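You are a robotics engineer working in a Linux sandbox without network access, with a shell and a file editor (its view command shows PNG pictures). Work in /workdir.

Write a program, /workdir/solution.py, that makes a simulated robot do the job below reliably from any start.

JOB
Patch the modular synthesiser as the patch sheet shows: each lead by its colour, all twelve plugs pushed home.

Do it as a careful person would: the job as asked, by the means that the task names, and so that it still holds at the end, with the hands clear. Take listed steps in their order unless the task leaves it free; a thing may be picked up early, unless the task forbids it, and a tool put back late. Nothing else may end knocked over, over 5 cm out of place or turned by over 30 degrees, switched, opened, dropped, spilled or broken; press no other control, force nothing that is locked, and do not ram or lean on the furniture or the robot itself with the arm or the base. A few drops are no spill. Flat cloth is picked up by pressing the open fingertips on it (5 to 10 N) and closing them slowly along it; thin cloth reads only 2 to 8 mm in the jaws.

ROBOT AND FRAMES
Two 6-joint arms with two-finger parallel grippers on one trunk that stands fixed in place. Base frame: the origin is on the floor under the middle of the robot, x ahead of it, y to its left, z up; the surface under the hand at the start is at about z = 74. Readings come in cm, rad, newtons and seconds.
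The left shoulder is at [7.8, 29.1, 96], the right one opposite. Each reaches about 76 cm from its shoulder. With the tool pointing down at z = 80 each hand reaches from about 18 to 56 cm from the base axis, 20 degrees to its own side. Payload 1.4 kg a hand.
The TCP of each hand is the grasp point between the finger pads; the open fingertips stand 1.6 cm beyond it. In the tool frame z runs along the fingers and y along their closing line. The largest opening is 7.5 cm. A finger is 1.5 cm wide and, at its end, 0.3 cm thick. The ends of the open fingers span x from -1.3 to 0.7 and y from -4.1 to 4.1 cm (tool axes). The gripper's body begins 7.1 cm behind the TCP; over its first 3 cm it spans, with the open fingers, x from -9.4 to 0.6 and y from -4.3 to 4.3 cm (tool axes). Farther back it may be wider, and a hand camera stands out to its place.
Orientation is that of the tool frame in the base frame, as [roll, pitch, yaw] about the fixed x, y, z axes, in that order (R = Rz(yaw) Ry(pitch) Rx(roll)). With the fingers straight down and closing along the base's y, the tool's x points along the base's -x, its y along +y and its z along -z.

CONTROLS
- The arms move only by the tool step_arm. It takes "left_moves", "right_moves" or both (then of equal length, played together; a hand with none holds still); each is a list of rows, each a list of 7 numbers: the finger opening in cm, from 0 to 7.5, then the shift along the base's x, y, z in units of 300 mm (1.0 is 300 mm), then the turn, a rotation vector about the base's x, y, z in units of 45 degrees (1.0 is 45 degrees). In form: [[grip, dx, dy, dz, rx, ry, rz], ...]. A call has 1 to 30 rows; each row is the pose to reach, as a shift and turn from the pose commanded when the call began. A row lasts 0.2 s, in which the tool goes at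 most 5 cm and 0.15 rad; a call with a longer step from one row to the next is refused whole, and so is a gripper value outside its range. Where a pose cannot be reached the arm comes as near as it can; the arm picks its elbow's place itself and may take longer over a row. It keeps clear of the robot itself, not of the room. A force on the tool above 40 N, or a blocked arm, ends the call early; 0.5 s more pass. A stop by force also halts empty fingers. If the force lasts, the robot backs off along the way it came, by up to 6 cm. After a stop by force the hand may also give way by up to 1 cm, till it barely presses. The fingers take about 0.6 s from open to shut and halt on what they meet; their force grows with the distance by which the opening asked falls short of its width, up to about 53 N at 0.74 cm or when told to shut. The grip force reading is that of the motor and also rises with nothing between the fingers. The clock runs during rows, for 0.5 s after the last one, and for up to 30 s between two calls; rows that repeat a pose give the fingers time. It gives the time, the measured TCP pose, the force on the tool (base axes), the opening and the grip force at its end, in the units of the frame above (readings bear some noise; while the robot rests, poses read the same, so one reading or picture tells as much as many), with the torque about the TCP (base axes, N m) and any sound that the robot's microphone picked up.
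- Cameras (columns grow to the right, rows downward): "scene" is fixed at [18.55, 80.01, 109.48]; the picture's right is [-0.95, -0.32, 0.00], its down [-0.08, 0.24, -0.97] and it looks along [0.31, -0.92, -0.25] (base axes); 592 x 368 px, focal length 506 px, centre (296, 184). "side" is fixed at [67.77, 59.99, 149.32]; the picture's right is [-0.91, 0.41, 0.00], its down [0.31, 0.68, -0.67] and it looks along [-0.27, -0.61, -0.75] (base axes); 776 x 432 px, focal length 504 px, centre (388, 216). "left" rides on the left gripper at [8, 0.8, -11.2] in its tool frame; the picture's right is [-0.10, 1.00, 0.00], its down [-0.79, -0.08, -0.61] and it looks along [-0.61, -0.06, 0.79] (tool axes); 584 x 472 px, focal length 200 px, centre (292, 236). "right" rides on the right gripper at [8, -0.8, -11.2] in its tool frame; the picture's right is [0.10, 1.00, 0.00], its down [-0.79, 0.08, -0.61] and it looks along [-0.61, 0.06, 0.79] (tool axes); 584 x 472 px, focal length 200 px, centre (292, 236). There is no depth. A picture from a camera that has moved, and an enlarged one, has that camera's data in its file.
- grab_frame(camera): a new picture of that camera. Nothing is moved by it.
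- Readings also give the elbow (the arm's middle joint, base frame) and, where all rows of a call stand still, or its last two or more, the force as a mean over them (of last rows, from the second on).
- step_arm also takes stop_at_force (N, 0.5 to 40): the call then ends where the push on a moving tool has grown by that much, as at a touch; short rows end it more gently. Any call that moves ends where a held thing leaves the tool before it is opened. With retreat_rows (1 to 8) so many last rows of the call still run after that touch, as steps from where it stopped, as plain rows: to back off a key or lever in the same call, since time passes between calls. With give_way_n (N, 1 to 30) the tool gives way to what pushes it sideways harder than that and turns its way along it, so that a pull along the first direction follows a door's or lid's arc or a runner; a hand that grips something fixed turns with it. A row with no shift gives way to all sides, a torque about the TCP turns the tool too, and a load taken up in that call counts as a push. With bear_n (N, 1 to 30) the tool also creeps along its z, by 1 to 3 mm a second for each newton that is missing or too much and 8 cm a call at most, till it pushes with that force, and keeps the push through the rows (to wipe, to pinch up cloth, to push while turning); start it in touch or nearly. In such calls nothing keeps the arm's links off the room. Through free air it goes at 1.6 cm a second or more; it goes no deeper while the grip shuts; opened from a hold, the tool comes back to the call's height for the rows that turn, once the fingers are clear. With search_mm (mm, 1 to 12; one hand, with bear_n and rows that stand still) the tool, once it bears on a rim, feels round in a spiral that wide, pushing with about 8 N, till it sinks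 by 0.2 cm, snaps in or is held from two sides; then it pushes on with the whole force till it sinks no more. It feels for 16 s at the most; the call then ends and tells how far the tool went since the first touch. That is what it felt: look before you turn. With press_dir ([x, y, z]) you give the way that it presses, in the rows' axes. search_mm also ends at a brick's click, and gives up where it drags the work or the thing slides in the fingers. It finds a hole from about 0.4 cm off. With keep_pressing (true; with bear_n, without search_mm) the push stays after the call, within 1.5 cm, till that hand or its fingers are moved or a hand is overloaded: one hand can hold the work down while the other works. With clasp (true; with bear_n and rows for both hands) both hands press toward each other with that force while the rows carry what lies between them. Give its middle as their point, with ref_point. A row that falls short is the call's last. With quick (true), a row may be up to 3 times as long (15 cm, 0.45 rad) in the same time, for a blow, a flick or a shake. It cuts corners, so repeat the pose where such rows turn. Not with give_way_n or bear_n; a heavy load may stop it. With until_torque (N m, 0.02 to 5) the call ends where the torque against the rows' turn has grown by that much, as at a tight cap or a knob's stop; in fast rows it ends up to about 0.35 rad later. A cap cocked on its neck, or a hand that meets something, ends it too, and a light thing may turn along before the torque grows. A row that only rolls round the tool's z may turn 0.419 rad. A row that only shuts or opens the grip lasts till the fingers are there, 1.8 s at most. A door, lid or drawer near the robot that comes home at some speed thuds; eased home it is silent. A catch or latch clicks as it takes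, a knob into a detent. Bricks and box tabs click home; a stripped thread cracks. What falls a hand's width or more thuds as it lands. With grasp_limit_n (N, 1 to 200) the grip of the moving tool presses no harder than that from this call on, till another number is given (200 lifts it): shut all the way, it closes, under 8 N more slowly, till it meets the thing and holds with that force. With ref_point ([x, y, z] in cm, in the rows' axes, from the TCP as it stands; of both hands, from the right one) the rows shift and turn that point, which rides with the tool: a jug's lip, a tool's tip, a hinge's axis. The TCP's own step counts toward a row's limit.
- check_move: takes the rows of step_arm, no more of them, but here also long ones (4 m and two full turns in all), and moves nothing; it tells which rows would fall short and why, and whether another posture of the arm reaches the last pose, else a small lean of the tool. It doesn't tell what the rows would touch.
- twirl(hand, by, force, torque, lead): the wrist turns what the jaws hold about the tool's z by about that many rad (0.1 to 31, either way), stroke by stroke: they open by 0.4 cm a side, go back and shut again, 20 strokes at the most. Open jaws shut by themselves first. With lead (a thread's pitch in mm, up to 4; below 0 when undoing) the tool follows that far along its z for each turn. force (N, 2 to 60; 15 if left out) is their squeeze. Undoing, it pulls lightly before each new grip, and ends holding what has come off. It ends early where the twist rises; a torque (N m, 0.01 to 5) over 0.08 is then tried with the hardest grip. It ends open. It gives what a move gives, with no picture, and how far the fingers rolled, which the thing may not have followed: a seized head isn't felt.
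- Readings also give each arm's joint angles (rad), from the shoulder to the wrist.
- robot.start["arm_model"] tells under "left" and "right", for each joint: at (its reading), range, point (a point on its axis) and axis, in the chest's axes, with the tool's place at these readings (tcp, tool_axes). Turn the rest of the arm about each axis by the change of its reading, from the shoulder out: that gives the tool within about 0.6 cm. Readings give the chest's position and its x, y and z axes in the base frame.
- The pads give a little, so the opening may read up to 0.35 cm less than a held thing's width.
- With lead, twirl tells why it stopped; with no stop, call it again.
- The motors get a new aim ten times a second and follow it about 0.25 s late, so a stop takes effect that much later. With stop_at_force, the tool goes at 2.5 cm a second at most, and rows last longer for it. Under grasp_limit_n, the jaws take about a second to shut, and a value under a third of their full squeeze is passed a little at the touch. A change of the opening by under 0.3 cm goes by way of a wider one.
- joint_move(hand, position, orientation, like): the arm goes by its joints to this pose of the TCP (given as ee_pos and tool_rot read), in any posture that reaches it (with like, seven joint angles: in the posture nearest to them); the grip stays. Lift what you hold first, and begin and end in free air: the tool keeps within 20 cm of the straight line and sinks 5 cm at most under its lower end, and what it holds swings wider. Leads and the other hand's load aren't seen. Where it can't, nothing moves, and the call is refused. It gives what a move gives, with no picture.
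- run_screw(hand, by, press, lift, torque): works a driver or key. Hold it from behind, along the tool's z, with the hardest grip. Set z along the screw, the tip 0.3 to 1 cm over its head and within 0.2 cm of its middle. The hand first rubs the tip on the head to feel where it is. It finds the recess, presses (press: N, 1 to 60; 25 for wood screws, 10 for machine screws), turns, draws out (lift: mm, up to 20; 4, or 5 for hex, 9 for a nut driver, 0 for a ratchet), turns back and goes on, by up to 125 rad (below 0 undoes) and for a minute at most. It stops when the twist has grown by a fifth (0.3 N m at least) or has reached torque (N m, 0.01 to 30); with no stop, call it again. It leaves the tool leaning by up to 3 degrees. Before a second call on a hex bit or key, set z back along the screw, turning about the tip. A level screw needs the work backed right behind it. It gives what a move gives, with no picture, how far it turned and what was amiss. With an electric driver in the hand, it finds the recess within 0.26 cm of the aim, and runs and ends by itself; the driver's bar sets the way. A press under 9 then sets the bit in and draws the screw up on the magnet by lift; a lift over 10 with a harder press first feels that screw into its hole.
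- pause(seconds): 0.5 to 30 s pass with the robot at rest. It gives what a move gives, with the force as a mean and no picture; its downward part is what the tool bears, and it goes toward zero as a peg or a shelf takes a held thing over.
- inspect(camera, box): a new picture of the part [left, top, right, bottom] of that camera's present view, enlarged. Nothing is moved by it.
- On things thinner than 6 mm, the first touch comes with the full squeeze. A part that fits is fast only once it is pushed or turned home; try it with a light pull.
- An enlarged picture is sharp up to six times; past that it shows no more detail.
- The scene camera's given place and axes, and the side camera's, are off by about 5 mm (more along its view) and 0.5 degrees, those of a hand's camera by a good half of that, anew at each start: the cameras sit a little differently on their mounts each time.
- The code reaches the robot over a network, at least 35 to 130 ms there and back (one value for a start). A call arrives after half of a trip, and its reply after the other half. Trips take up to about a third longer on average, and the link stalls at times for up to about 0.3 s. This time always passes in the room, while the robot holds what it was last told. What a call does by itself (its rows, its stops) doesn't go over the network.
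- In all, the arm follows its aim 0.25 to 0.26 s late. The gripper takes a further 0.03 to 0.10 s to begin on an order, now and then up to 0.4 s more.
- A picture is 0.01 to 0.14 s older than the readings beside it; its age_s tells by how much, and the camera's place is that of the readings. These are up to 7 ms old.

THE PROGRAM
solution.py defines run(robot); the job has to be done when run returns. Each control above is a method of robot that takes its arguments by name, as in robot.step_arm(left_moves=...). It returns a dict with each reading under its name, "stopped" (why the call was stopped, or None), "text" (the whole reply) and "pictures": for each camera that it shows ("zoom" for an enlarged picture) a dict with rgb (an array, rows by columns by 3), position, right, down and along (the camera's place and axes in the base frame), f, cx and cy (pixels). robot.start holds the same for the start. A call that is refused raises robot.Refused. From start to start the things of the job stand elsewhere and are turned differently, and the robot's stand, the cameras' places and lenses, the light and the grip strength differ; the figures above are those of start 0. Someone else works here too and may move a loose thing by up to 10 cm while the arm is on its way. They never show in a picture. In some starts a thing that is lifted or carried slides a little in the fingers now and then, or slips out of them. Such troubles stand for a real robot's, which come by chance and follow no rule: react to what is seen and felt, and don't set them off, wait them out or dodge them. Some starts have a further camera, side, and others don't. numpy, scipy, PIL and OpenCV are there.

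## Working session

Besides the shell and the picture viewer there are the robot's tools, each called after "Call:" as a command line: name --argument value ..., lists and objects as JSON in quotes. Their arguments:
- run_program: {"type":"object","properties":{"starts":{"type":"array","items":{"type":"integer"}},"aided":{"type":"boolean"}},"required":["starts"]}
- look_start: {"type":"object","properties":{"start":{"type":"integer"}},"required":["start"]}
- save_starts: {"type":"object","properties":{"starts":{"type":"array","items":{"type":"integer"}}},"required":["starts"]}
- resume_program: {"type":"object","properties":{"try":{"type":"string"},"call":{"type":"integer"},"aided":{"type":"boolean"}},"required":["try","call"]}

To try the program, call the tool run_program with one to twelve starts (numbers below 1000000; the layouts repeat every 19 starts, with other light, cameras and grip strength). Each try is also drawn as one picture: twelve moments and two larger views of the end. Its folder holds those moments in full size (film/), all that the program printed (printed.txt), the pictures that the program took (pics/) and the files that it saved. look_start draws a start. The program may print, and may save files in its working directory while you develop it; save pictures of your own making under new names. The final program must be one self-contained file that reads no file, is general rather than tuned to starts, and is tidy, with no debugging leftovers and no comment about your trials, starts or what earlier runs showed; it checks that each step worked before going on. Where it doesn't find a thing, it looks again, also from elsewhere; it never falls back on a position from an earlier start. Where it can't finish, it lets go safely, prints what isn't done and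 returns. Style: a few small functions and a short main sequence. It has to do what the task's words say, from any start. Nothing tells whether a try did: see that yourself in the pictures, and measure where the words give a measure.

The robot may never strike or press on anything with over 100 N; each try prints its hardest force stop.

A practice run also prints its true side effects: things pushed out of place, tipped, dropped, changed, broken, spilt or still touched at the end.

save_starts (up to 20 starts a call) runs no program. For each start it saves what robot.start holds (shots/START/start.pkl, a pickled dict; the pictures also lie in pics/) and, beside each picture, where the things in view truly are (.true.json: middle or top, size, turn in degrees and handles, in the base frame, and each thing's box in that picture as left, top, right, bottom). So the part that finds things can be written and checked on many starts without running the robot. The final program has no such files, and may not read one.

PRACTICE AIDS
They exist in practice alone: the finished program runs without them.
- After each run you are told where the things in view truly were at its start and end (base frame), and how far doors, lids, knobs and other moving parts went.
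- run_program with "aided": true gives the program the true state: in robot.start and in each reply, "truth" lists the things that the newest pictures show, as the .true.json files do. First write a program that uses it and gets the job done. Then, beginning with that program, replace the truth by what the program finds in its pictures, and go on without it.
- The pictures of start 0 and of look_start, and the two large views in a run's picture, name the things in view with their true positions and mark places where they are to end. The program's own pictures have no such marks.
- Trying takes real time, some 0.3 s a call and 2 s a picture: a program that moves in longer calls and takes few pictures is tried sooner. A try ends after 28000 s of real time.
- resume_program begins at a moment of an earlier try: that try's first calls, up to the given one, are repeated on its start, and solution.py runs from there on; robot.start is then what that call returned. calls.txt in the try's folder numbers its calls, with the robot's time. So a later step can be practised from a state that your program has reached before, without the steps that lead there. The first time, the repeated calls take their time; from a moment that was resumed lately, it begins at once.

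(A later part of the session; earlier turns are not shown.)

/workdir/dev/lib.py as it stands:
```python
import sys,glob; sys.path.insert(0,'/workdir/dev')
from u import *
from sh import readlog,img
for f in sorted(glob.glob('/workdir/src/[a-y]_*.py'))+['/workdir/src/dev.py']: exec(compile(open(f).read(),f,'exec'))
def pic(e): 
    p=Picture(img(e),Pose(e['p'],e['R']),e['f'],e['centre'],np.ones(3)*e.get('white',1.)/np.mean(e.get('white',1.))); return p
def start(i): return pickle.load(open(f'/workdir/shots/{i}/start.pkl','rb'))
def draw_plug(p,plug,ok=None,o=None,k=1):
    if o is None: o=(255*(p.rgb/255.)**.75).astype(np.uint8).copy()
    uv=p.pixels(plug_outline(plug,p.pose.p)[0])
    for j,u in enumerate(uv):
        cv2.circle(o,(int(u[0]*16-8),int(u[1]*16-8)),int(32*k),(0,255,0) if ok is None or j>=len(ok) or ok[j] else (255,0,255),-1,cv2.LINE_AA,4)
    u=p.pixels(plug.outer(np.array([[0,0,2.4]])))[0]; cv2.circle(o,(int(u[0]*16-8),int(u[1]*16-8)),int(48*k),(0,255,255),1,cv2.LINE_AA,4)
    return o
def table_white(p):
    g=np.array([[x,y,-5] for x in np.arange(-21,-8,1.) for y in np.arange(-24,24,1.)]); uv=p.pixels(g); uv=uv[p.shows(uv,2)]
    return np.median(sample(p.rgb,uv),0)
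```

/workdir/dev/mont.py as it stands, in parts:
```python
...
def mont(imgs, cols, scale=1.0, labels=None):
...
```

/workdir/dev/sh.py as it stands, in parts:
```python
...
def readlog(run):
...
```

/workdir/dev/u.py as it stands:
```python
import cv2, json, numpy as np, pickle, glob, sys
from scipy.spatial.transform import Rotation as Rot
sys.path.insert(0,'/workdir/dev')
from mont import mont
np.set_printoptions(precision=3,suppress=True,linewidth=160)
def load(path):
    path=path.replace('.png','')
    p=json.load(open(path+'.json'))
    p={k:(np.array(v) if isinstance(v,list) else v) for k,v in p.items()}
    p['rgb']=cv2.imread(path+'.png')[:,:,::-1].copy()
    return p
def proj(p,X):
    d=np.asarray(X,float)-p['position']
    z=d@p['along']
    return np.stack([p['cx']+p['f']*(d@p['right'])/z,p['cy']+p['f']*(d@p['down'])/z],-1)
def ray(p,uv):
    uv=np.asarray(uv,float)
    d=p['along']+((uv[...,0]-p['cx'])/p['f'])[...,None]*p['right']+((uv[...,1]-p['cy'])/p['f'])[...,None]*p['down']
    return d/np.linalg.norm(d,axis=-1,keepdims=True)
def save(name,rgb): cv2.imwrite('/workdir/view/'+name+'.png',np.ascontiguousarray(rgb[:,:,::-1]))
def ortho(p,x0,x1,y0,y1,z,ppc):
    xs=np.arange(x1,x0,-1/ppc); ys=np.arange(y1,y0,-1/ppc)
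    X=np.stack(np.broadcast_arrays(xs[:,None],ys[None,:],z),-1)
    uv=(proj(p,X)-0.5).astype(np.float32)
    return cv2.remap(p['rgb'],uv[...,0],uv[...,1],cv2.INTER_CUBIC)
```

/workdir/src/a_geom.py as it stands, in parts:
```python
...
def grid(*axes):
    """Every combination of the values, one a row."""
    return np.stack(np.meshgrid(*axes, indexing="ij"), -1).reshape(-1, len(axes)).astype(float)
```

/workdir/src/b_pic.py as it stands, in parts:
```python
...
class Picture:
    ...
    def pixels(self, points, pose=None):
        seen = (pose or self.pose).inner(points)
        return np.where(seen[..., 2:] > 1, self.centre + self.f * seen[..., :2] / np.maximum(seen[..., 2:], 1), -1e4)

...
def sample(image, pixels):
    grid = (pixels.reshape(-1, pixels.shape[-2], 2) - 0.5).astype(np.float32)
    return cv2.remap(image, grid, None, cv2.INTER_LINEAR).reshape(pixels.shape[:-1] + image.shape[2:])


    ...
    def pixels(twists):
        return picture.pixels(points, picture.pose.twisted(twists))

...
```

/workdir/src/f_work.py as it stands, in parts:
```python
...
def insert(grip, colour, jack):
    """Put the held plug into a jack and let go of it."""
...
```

```bash
cd /workdir && grep -h -B6 -A3 "ASTRAY" runs/017_*/notes.txt | cut -c1-200 | sed 's/  */ /g'; cat > dev/last.py <<'EOF'
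# last located front survey of each run
import sys; sys.path.insert(0,'/workdir/dev')
exec(open('/workdir/dev/lib.py').read())
ims=[];names=[]
for d in sorted(glob.glob(f'/workdir/runs/{sys.argv[1]}*')):
    L=readlog(d.split('/')[-1]); T=float(sys.argv[2]) if len(sys.argv)>2 else 1e9
    e=[e for e in L if e['tag']=='located' and e['p'][2]>18 and e['p'][0]<-8 and e['clock']<T][-1]; p=pic(e)
    G=grid(np.arange(10,-27,-.125),np.arange(32,-32,-.125),[-4.7]).reshape(296,512,3)
    o=sample(p.rgb,p.pixels(G.reshape(-1,3)).reshape(296,512,2)); ims.append((255*(o/255.)**.7).astype(np.uint8)); names.append(d[-3:]+' %.0f'%e['clock'])
save('a',mont(ims,3,1,names))
EOF
python3 dev/last.py 017; for d in runs/017*; do echo ${d: -2} $(grep -B400 -E "pic [0-9]+ \w+ hang" $d/notes.txt | grep -E "place|hang" | grep -B1 hang | grep place | cut -c14-60 | sed 's/  */ /g'); done
```

```text
 80.3 guess green 0.90 [ 15.01 -20.1 -2.97] [ 0.61 0.35 -0.71]
 80.3 fit green 5.8 22.6 [ 16.17 -17.74 -4.68] [ 0.63 0.21 -0.75]
 80.3 starts 20(-0.75,-4.7) 22(-0.03,-4.7) 22(0.01,-4.7) 16(-0.74,-5.1) 14(-0.74,-5.0) 27(-0.00,-4.6)
 80.3 best green 4.8 24.1 [ 16.09 -17.73 -4.6 ] [ 0.16 -0.99 -0. ]
 80.3 close green [ 15.96 -18.03 -4.4 ] [ 0.16 -0.99 -0. ] | err [0.73 0.09 0. ] tilt 90/90
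 83.3 lag [ 0.1 2.4 7.7 6.7 -3. 0.5] [1.5, 0.3, 6.9]
 83.3 ASTRAY 7.0 [ 0.04 1.54 0.39 0.94 0.67 -1.22] [ 0.04 1.51 0.32 0.9 0.69 -1.23]
 84.2 HALTED [-2.28 12.89 -8.84 10.39 -0.57 -0.76] 0.9000000000000057 None
 84.2 PRINT green: the right arm was held up on its way
 84.2 pic 19 side trouble real 117
76 [-12. 7. -4.4] [0.14 0.99 0. ] 2.9
77 [-16. 23. -4.4] [0. 1. 0.] 1.6 [-12. 23. -4.4] [0. 1. 0.] 2.2
78 [-10. 21. -4.4] [0.14 0.99 0. ] 0.8 [-10. 9. -4.4] [0.14 0.99 0. ] 2.1
81 [-12. 21. -4.4] [0.14 0.99 0. ] 2.0 [-12. -23. -4.4] [ 0. -1. -0.] 3.5
82 [-16. -23. -4.4] [ 0. -1. -0.] 3.9 [-12. -23. -4.4] [ 0. -1. -0.] 2.4
83 [-13. 7. -4.4] [0.14 0.99 0. ] 2.3 [-12. 11. -4.4] [0. 1. 0.] 2.0
85 [-16. 11. -4.4] [0. 1. 0.] 2.1 [-12. -23. -4.4] [ 0. -1. -0.] 3.7
86 [-16. -23. -4.4] [ 0. -1. -0.] 3.9 [-12. -23. -4.4] [ 0. -1. -0.] 3.7
89 [-11. 15. -4.4] [0.14 0.99 0. ] 0.1 [-10. 23. -4.4] [0.14 0.99 0. ] -1.9
91 [-16. -23. -4.4] [-0.14 -0.99 -0. ] 3.2
92 [-16. 15. -4.4] [0. 1. 0.] 1.9 [-13. 11. -4.4] [0. 1. 0.] 2.6
94 [-12. 9. -4.4] [0. 1. 0.] 3.6
```

View /workdir/view/a.png

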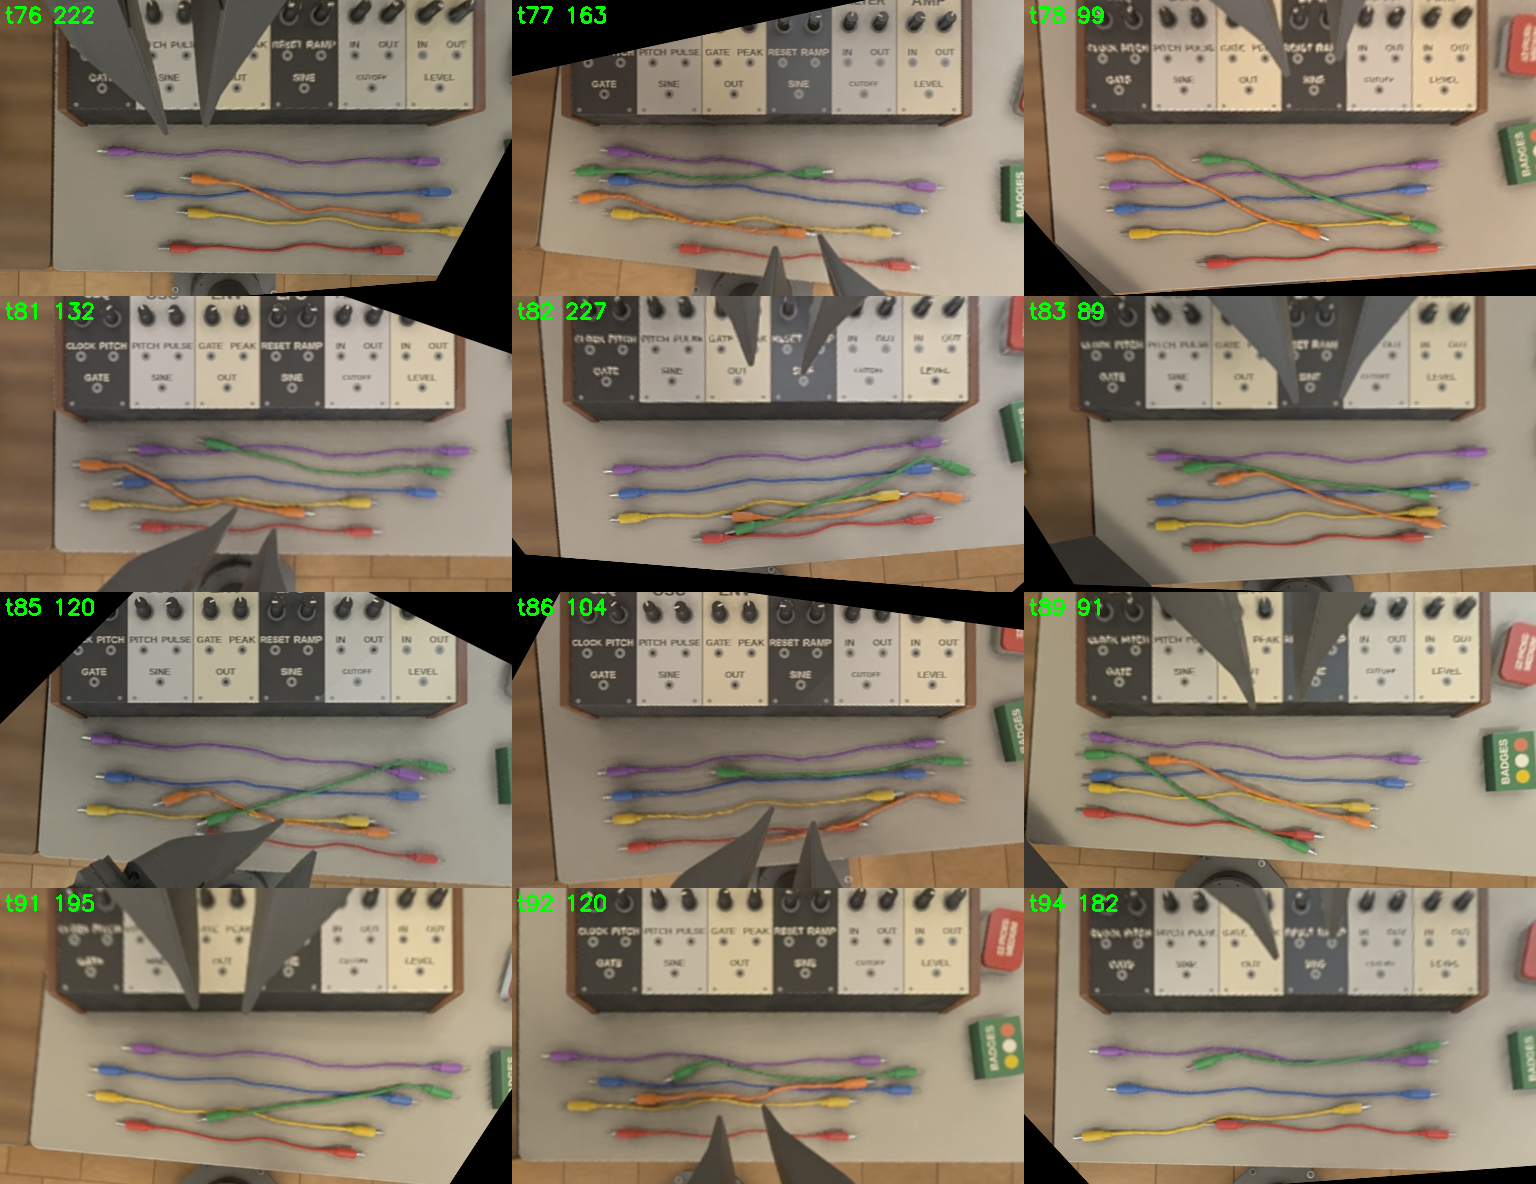

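```bash
cd /workdir && ls src dev | head -120 && wc -l src/*.py && cat src/a_geom.py src/b_pic.py
```

```text
dev:
b.sh
base0.py
before.py
cal.pkl
e1.py
e10.py
e11.py
e2.py
e3.py
e4.py
e5.py
e6.py
e7.py
e8.py
e9.py
ed.py
gv.py
kin.py
kin0.py
last.py
lib.py
looks.pkl
meas.py
mock.py
mont.py
multi.py
mv.py
p.sh
plot.py
q.sh
reach.py
reg.py
sh.py
synths.pkl
t1.py
t10.py
t11.py
t12.py
t13.py
t2.py
t20.py
t21.py
t22.py
t23.py
t24.py
t3.py
t30.py
t31.py
t32.py
t33.py
t34.py
t4.py
t40.py
t41.py
t5.py
t50.py
t51.py
t52.py
t53.py
t54.py
t6.py
t60.py
t61.py
t62.py
t63.py
t64.py
t65.py
t66.py
t67.py
t68.py
t69.py
t7.py
t8.py
t9.py
takes.py
u.py
undef.py
x.py

src:
a_geom.py
b_pic.py
b_plug.py
c_arm.py
d_plan.py
dev.py
e_find.py
f_work.py
  177 src/a_geom.py
  193 src/b_pic.py
  181 src/b_plug.py
  265 src/c_arm.py
  283 src/d_plan.py
   50 src/dev.py
  148 src/e_find.py
  338 src/f_work.py
 1635 total
"""Patch the modular synthesiser as its patch sheet shows.

Lengths are in cm. Work is planned in the synth frame: the origin lies on the panel in the middle of the rear row
of jacks, x points to the rear, y to the left and z up.
"""
from contextlib import suppress
from dataclasses import dataclass, replace
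from itertools import chain

import cv2
import numpy as np
from scipy.spatial.transform import Rotation

X, Y, Z = np.eye(3)
HANDS = ("left", "right")

# The patch: each lead's hue (degrees), length, and two jacks, in an order in which no plug bars the way to a later one.
LEADS = {"orange": (24, 22, "FILTER OUT", "AMP IN"), "red": (1.5, 22, "SEQ PITCH", "OSC PITCH"),
         "yellow": (49, 28, "ENV GATE", "SEQ GATE"), "blue": (223.5, 32, "OSC PULSE", "FILTER IN"),
         "green": (136, 24, "LFO SINE", "FILTER CUTOFF"), "purple": (264, 34, "ENV OUT", "AMP LEVEL")}

# The synthesiser.
MODULES = {"SEQ": ("CLOCK", "PITCH", "GATE"), "OSC": ("PITCH", "PULSE", "SINE"), "ENV": ("GATE", "PEAK", "OUT"),
           "LFO": ("RESET", "RAMP", "SINE"), "FILTER": ("IN", "OUT", "CUTOFF"), "AMP": ("IN", "OUT", "LEVEL")}
JACKS = {f"{module} {name}": np.array([x, 17.5 - 7 * m + y, 0.0])
         for m, (module, names) in enumerate(MODULES.items())
         for name, (x, y) in zip(names, ((0, 1.75), (0, -1.75), (-3.4, 0)))}
DARK_MODULES = (0, 3)
PANEL_FRONT, PANEL_REAR = -5.52, 7.93
CASE = (-5.8, -22.3, -9), (8.1, 22.3, 0)
TABLE = -5.0
TABLE_HEIGHT = 74.0

# A plug's pose has z along the pin and its origin FACE behind the front face. The profile is the radius by z.
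FACE, PIN_LENGTH, PLUG_RADIUS = 1.0, 1.4, 0.6
TIP = (FACE + PIN_LENGTH) * Z
PLUG_PROFILE = ((-2.45, -2.4, -1.62, -1.6, -1.2, FACE), (0.2, 0.265, 0.38, 0.45, 0.6, 0.6))
LOOSE = 0.25  # a plug that stands higher than this above the panel is not home
ROUNDS = 2

# The arms.
SHOULDERS = {"left": np.array([6.0, 30.0, 96.0]), "right": np.array([6.0, -30.0, 96.0])}
SHOULDER_OFFSET, UPPER_ARM, FOREARM, FOREARM_BEND, WRIST_LINK = 2.0, 26.4, 25.225, 0.2402, 7.4
WRIST_TO_TCP = np.array([4.4, 0.0, 16.63])
FINGERTIP = np.array([0.125, 0.0, 1.6])
JOINT_LOW = np.array([-2.5, -1.5, 0.4, -1.51, -1.35, -2.03])
JOINT_HIGH = np.array([2.5, 2.0, 3.02, 1.51, 1.35, 2.03])
EASY_LOW, EASY_HIGH = JOINT_LOW + [0, 0, 0.15, 0.11, 0, 0], JOINT_HIGH - [0, 0, 0, 0.11, 0, 0]  # for passing through
SLACK = np.array([0.005, 0.0135, 0.009, 0.006, 0.008, 0.0065])  # rad by which friction keeps each joint behind its aim
STIFFNESS = np.array([8000, 8000, 8000, 1000, 1000, 1000])  # N cm / rad


# ---------------------------------------------------------------- geometry

def norm(v):
    return np.linalg.norm(v, axis=-1)


def unit(v):
    return v / (norm(v)[..., None] + 1e-12)


def dot(a, b):
    return (a * b).sum(-1)


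def heading(angle):
    return np.stack([np.cos(angle), np.sin(angle), 0 * angle], -1)


def turn(rotvec):
    return Rotation.from_rotvec(rotvec).as_matrix()


def rotvec(R):
    return Rotation.from_matrix(R).as_rotvec()


@dataclass
class Pose:
    """A position and three axes (the columns of R), or a stack of such."""
    p: np.ndarray
    R: np.ndarray

    def __matmul__(self, other):
        return Pose(self.p + (self.R @ other.p[..., None])[..., 0], self.R @ other.R)

    def __getitem__(self, index):
        return Pose(self.p[index], self.R[index])

    def inverse(self):
        back = np.swapaxes(self.R, -1, -2)
        return Pose(-(back @ self.p[..., None])[..., 0], back)

    def outer(self, points):
        return points @ np.swapaxes(self.R, -1, -2) + self.p[..., None, :]

    def inner(self, points):
        return (points - self.p[..., None, :]) @ self.R

    def shifted(self, by):
        p = self.p + by
        return Pose(p, np.broadcast_to(self.R, p.shape + (3,)))

    def twisted(self, twist):
        """Turned about its own position by twist[:3], then shifted by twist[3:]."""
        return Pose(self.p + twist[..., 3:], turn(twist[..., :3]) @ self.R)

    def twist_to(self, other):
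        return np.concatenate([rotvec(other.R @ np.swapaxes(self.R, -1, -2)), other.p - self.p], -1)


def pointing(p, z):
    """Poses at p with their z along the given directions."""
    p, z = np.broadcast_arrays(p, unit(z))
    x = unit(np.cross(np.where(abs(z[..., 2:]) < 0.95, Z, X), z))
    return Pose(p, np.stack([x, np.cross(z, x), z], -1))


def aligned(plug, other):
    """The pose `other`, spun about its z to be as like `plug` as can be."""
    a, b = plug.R[:, 2], other.R[:, 2]
    return Pose(other.p, turn(unit(np.cross(a, b)) * np.arctan2(norm(np.cross(a, b)), a @ b)) @ plug.R)


def home_pose(jack):
    return pointing(JACKS[jack] + FACE * Z, -Z)


def joint_angles(hand, tool):
    """The joint angles for tool poses in the base frame. Where one is out of reach, the arm comes out straight."""
    x, y, z = np.moveaxis(tool.R, -1, 0)
    wrist = tool.p - tool.R @ WRIST_TO_TCP - SHOULDERS[hand]
    swing = np.arctan2(wrist[..., 1], wrist[..., 0])
    out, side = heading(swing), heading(swing + np.pi / 2)
    pitch = np.arctan2(dot(z, out), z[..., 2]) % (2 * np.pi)
    hinge = np.sin(pitch)[..., None] * Z - np.cos(pitch)[..., None] * out
    r = norm(wrist[..., :2]) - SHOULDER_OFFSET - WRIST_LINK * np.sin(pitch)
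    h = wrist[..., 2] - WRIST_LINK * np.cos(pitch)
    bend = np.arccos(np.clip((r * r + h * h - UPPER_ARM ** 2 - FOREARM ** 2) / (2 * UPPER_ARM * FOREARM), -1, 1))
    lift = np.arctan2(r, h) - np.arctan2(FOREARM * np.sin(bend), UPPER_ARM + FOREARM * np.cos(bend))
    return np.stack([swing, lift, bend + FOREARM_BEND, pitch - lift - bend - FOREARM_BEND,
                     np.arcsin(np.clip(dot(z, side), -1, 1)), np.arctan2(dot(y, hinge), -dot(x, hinge))], -1)


def joint_margin(q):
    return np.minimum(q - JOINT_LOW, JOINT_HIGH - q).min(-1)


def arm_chain(hand, q):
    """For joint angles: a point on each joint's axis, each axis, and the tool's pose, in the base frame."""
    swing, lift, elbow, nod, yaw, roll = np.moveaxis(q[..., None], -2, 0)
    out, side = heading(swing[..., 0]), heading(swing[..., 0] + np.pi / 2)

    def link(pitch):
        return np.sin(pitch) * out + np.cos(pitch) * Z

    pitch = lift + elbow + nod
    steps = [SHOULDERS[hand] + 0 * out, SHOULDER_OFFSET * out, UPPER_ARM * link(lift),
             FOREARM * link(lift + elbow - FOREARM_BEND), WRIST_LINK * link(pitch), 0 * out]
    points = np.cumsum(np.stack(steps, -2), -2)
    hinge = link(pitch - np.pi / 2)
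    z = np.cos(yaw) * link(pitch) + np.sin(yaw) * side
    x = np.sin(roll) * np.cross(hinge, z) - np.cos(roll) * hinge
    R = np.stack([x, np.cross(z, x), z], -1)
    axes = np.stack([Z + 0 * out, side, side, side, hinge, z], -2)
    return points, axes, Pose(points[..., -1, :] + R @ WRIST_TO_TCP, R)


def box_distance(points, low, high):
    beyond = np.maximum(np.float32(low) - points, points - np.float32(high))
    return norm(np.maximum(beyond, 0)) + np.minimum(beyond.max(-1), 0)


def grid(*axes):
    """Every combination of the values, one a row."""
    return np.stack(np.meshgrid(*axes, indexing="ij"), -1).reshape(-1, len(axes)).astype(float)

# ---------------------------------------------------------------- pictures

@dataclass
class Picture:
    rgb: np.ndarray
    pose: Pose
    f: float
    centre: np.ndarray
    white: np.ndarray = 1.0

    @staticmethod
    def of(data):
        axes = Rotation.from_matrix(np.stack([data["right"], data["down"], data["along"]], 1)).as_matrix()
        return Picture(np.asarray(data["rgb"]), Pose(np.array(data["position"], float), axes), data["f"],
                       np.array([data["cx"], data["cy"]]))

    @property
    def size(self):
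        return np.array(self.rgb.shape[1::-1])

    def pixels(self, points, pose=None):
        seen = (pose or self.pose).inner(points)
        return np.where(seen[..., 2:] > 1, self.centre + self.f * seen[..., :2] / np.maximum(seen[..., 2:], 1), -1e4)

    def rays(self, pixels):
        """The ways from the camera through pixels, each 1 cm deep."""
        return np.concatenate([(pixels - self.centre) / self.f, 1 + 0 * pixels[..., :1]], -1) @ self.pose.R.T

    def scale(self, point):
        """Pixels per cm at a point."""
        return self.f / dot(point - self.pose.p, self.pose.R[:, 2])

    def shows(self, pixels, border=0):
        return ((pixels > border) & (pixels < self.size - border)).all(-1)

    def normals(self, points, tangents, outward):
        """The picture's unit normals to edges that run along `tangents`, on the side of `outward`."""
        here = self.pixels(points)
        normal = unit((self.pixels(points + 0.01 * tangents) - here)[:, ::-1] * [1, -1])
        return normal * np.sign(dot(self.pixels(points + 0.01 * outward) - here, normal))[:, None]


def sample(image, pixels):
    grid = (pixels.reshape(-1, pixels.shape[-2], 2) - 0.5).astype(np.float32)
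    return cv2.remap(image, grid, None, cv2.INTER_LINEAR).reshape(pixels.shape[:-1] + image.shape[2:])


def blur(image, sigma):
    return cv2.GaussianBlur(image, (0, 0), sigma)


def nearest_edge(image, pixels, normals, reach, mask=None):
    """Along each normal, the place of the nearest strong rise of a grey image, and the rise there.

    With a mask, the image is in colour, and any change of it counts where the mask rises.
    """
    steps = np.arange(-reach - 1, reach + 1.1, 0.5)
    places = pixels[:, None] + steps[:, None] * normals[:, None]
    profile = sample(image, places)
    rise, steps, places = profile[:, 2:] - profile[:, :-2], steps[1:-1], places[:, 1:-1]
    if mask is not None:
        inside, outside = (sample(mask, places + gap * normals[:, None]) for gap in (3, -3))
        rise = norm(rise) * np.clip(3 * (inside - outside), 0, 1)
    best = np.clip(np.argmax(rise * np.exp(-0.22 * (steps / reach) ** 2), 1), 1, len(steps) - 2)
    before, peak, after = (rise[np.arange(len(best)), best + k] for k in (-1, 0, 1))
    is_peak = (peak >= before) & (peak >= after)
    offset = steps[best] + is_peak * 0.25 * (before - after) / np.minimum(before - 2 * peak + after, -1e-6)
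    return pixels + offset[:, None] * normals, np.maximum(peak, 0) * is_peak


def robust_fit(errors, x, prior, weights, tolerance):
    """Minimise errors(x), in pixels, with a Gaussian prior about 0; gives x, its covariance and the errors."""
    for _ in range(4):
        e = errors(x + np.vstack([0 * x, 1e-4 * np.eye(len(x))]))
        slope, e = (e[1:] - e[0]).T / 1e-4, e[0]
        w = 4 * weights / (1 + (e / tolerance) ** 2)
        covariance = np.linalg.inv(slope.T @ (slope * w[:, None]) + np.linalg.inv(prior))
        x = x - covariance @ (slope.T @ (w * e) + np.linalg.solve(prior, x))
    return x, covariance, e


def random_search(score, prior, blurs):
    """The offset with the best score(offsets, blur), sought among ever closer samples of a Gaussian prior."""
    rng, x, spread = np.random.default_rng(0), np.zeros(len(prior)), prior
    for k, sigma in enumerate(blurs):
        samples = rng.multivariate_normal(x, spread, 500 if k else 2000)
        best = samples[np.argsort(-score(samples, sigma))[:25]]
        x = best[:8 if k else 1].mean(0)
        spread = 0.7 * (best - x).T @ (best - x) / len(best) + 0.2 * spread
    return x


# ---------------------------------------------------------------- seeing the panel

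def panel_edges():
    """Points on the panel's edges, the direction to the brighter side of each, and its weight (1 for printed circles)."""
    edges = []

    def circle(x, y, radius, sign, count):
        edges.extend([*(np.array([x, y, 0]) + radius * e), *(sign * e), 1.0]
                     for e in heading(np.arange(count) * 2 * np.pi / count))

    for m in range(len(MODULES)):
        y, sign = 17.5 - 7 * m, -1 if m in DARK_MODULES else 1
        for x, dy in ((0, 1.75), (0, -1.75), (-3.4, 0)):
            circle(x, y + dy, 0.22, 1, 8)
            circle(x, y + dy, 0.53, sign, 12)
        for x, dy in ((7.5, 2.71), (7.5, -2.71), (-5.085, 2.71), (-5.085, -2.71)):
            circle(x, y + dy, 0.225, sign, 6)
        if sign > 0:
            edges.extend([PANEL_FRONT, y + dy, 0, *X, 0.7] for dy in np.arange(-3, 3.1, 0.5))
            edges.extend([PANEL_REAR, y + dy, 0, *-X, 0.2] for dy in np.arange(-3, 3.1, 0.5))
    for y, sign in ((14, -1), (0, 1), (-7, -1), (-21, 1)):
        edges.extend([x, y, 0, *(sign * Y), 0.7] for x in np.arange(-5.2, 7.8, 0.4))
    edges = np.array(edges)
    return edges[:, :3], edges[:, 3:6], edges[:, 6]


def locate_camera(picture, prior, blind=None):
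    """The twist that corrects the picture's pose so that the panel's edges fit, with its covariance; or None."""
    points, brighter, weights = panel_edges()
    keep = picture.shows(picture.pixels(points), 4)
    if blind is not None:
        keep &= sample(blind, picture.pixels(points)) == 0
    if keep.sum() < 60:
        return None
    points, brighter, weights = points[keep], brighter[keep], weights[keep]
    normals = picture.normals(points, np.cross(brighter, Z), brighter)
    grey = np.log(picture.rgb.astype(np.float32).mean(2) + 25)

    def pixels(twists):
        return picture.pixels(points, picture.pose.twisted(twists))

    def score(twists, sigma):
        slope = np.dstack(np.gradient(blur(grey, sigma))[::-1]) * np.float32(2.5 * sigma)
        return dot(sample(slope / (norm(slope)[..., None] + 0.25), pixels(twists)), normals) @ weights

    doubt = np.median(pixels(np.random.default_rng(0).multivariate_normal(np.zeros(6), prior, 30)).std(0))
    twist = random_search(score, prior, np.geomspace(max(1.5, doubt / 5), 1.2, 9 if doubt > 6 else 4))
    smooth = blur(grey, 0.8)
    for reach in (5, 3, 2, 2):
        found, rise = nearest_edge(smooth, pixels(twist), normals, reach)
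        usable = (rise > 0.03) & picture.shows(found, 4)
        twist, covariance, errors = robust_fit(lambda t: dot(pixels(t) - found, normals), twist, 4 * prior,
                                               usable * weights * np.minimum(rise / 0.1, 1), reach / 4)
    fitting = usable & (abs(errors) < 0.8)
    circles = weights == 1
    note('panel', int(fitting[circles].sum()), int(circles.sum()), int(fitting[~circles].sum()), int((~circles).sum()), 'doubt %.1f' % doubt, np.degrees(twist[:3]), twist[3:])  # DEV
    if fitting[circles].sum() < max(30, 0.25 * circles.sum()):
        return None
    return twist, covariance


def flat_pose(x, y, yaw):
    return Pose(np.stack([x, y, 0 * x + TABLE_HEIGHT - TABLE], -1), turn(np.multiply.outer(yaw, Z)))


def likely_synth_poses(picture):
    """The poses in the base frame at which the picture best matches the modules' pattern of dark and light."""
    points = grid([-5, -2, 1.5, 7.3], np.arange(-20.1, 21, 1.75), [0])
    pattern = np.where(np.isin((21 - points[:, 1]) // 7, DARK_MODULES), -1.0, 1.0)
    pattern = unit(pattern - pattern.mean())
    grey = blur(np.log(picture.rgb.astype(np.float32).mean(2) + 25), 1.0)

    def match(places):
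        seen = sample(grey, picture.pixels(flat_pose(*places.T).outer(points)))
        seen -= seen.mean(1, keepdims=True)
        return seen @ pattern / (norm(seen) + 1)

    places = grid(np.arange(25, 80, 2), np.arange(-60, 60, 2), np.arange(-1.6, 1.6, 0.08))
    scores = np.concatenate([match(part) for part in np.array_split(places, 20)])
    for _ in range(3):
        rough = places[np.argmax(scores)]
        scores[norm((places - rough) / [6, 6, 0.3]) < 1] = -1
        yield flat_pose(*rough + random_search(lambda by, _: match(rough + by), np.diag([1, 1, 0.04]) ** 2, range(4)))


def placement_doubt(picture):
    """The covariance of a picture's twist while the synth's pose is known only roughly."""
    lever = np.eye(6)
    lever[3:, :3] = np.cross(np.eye(3), picture.pose.p).T
    return lever @ np.diag([0.008, 0.008, 0.02, 0.6, 0.8, 0.6]) ** 2 @ lever.T


def grey_tint(picture):
    """The tint with which the picture shows the grey table and the panel."""
    points = grid(np.arange(-21, 8), np.arange(-21, 22), [0])
    points[points[:, 0] < -6, 2] = TABLE
    pixels = picture.pixels(points)
    colours = sample(picture.rgb, pixels[picture.shows(pixels)]) + 1.0
    colours = colours[colours.min(1) >= np.median(colours.min(1))]
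    return np.median(colours / colours.mean(1, keepdims=True), 0)
```

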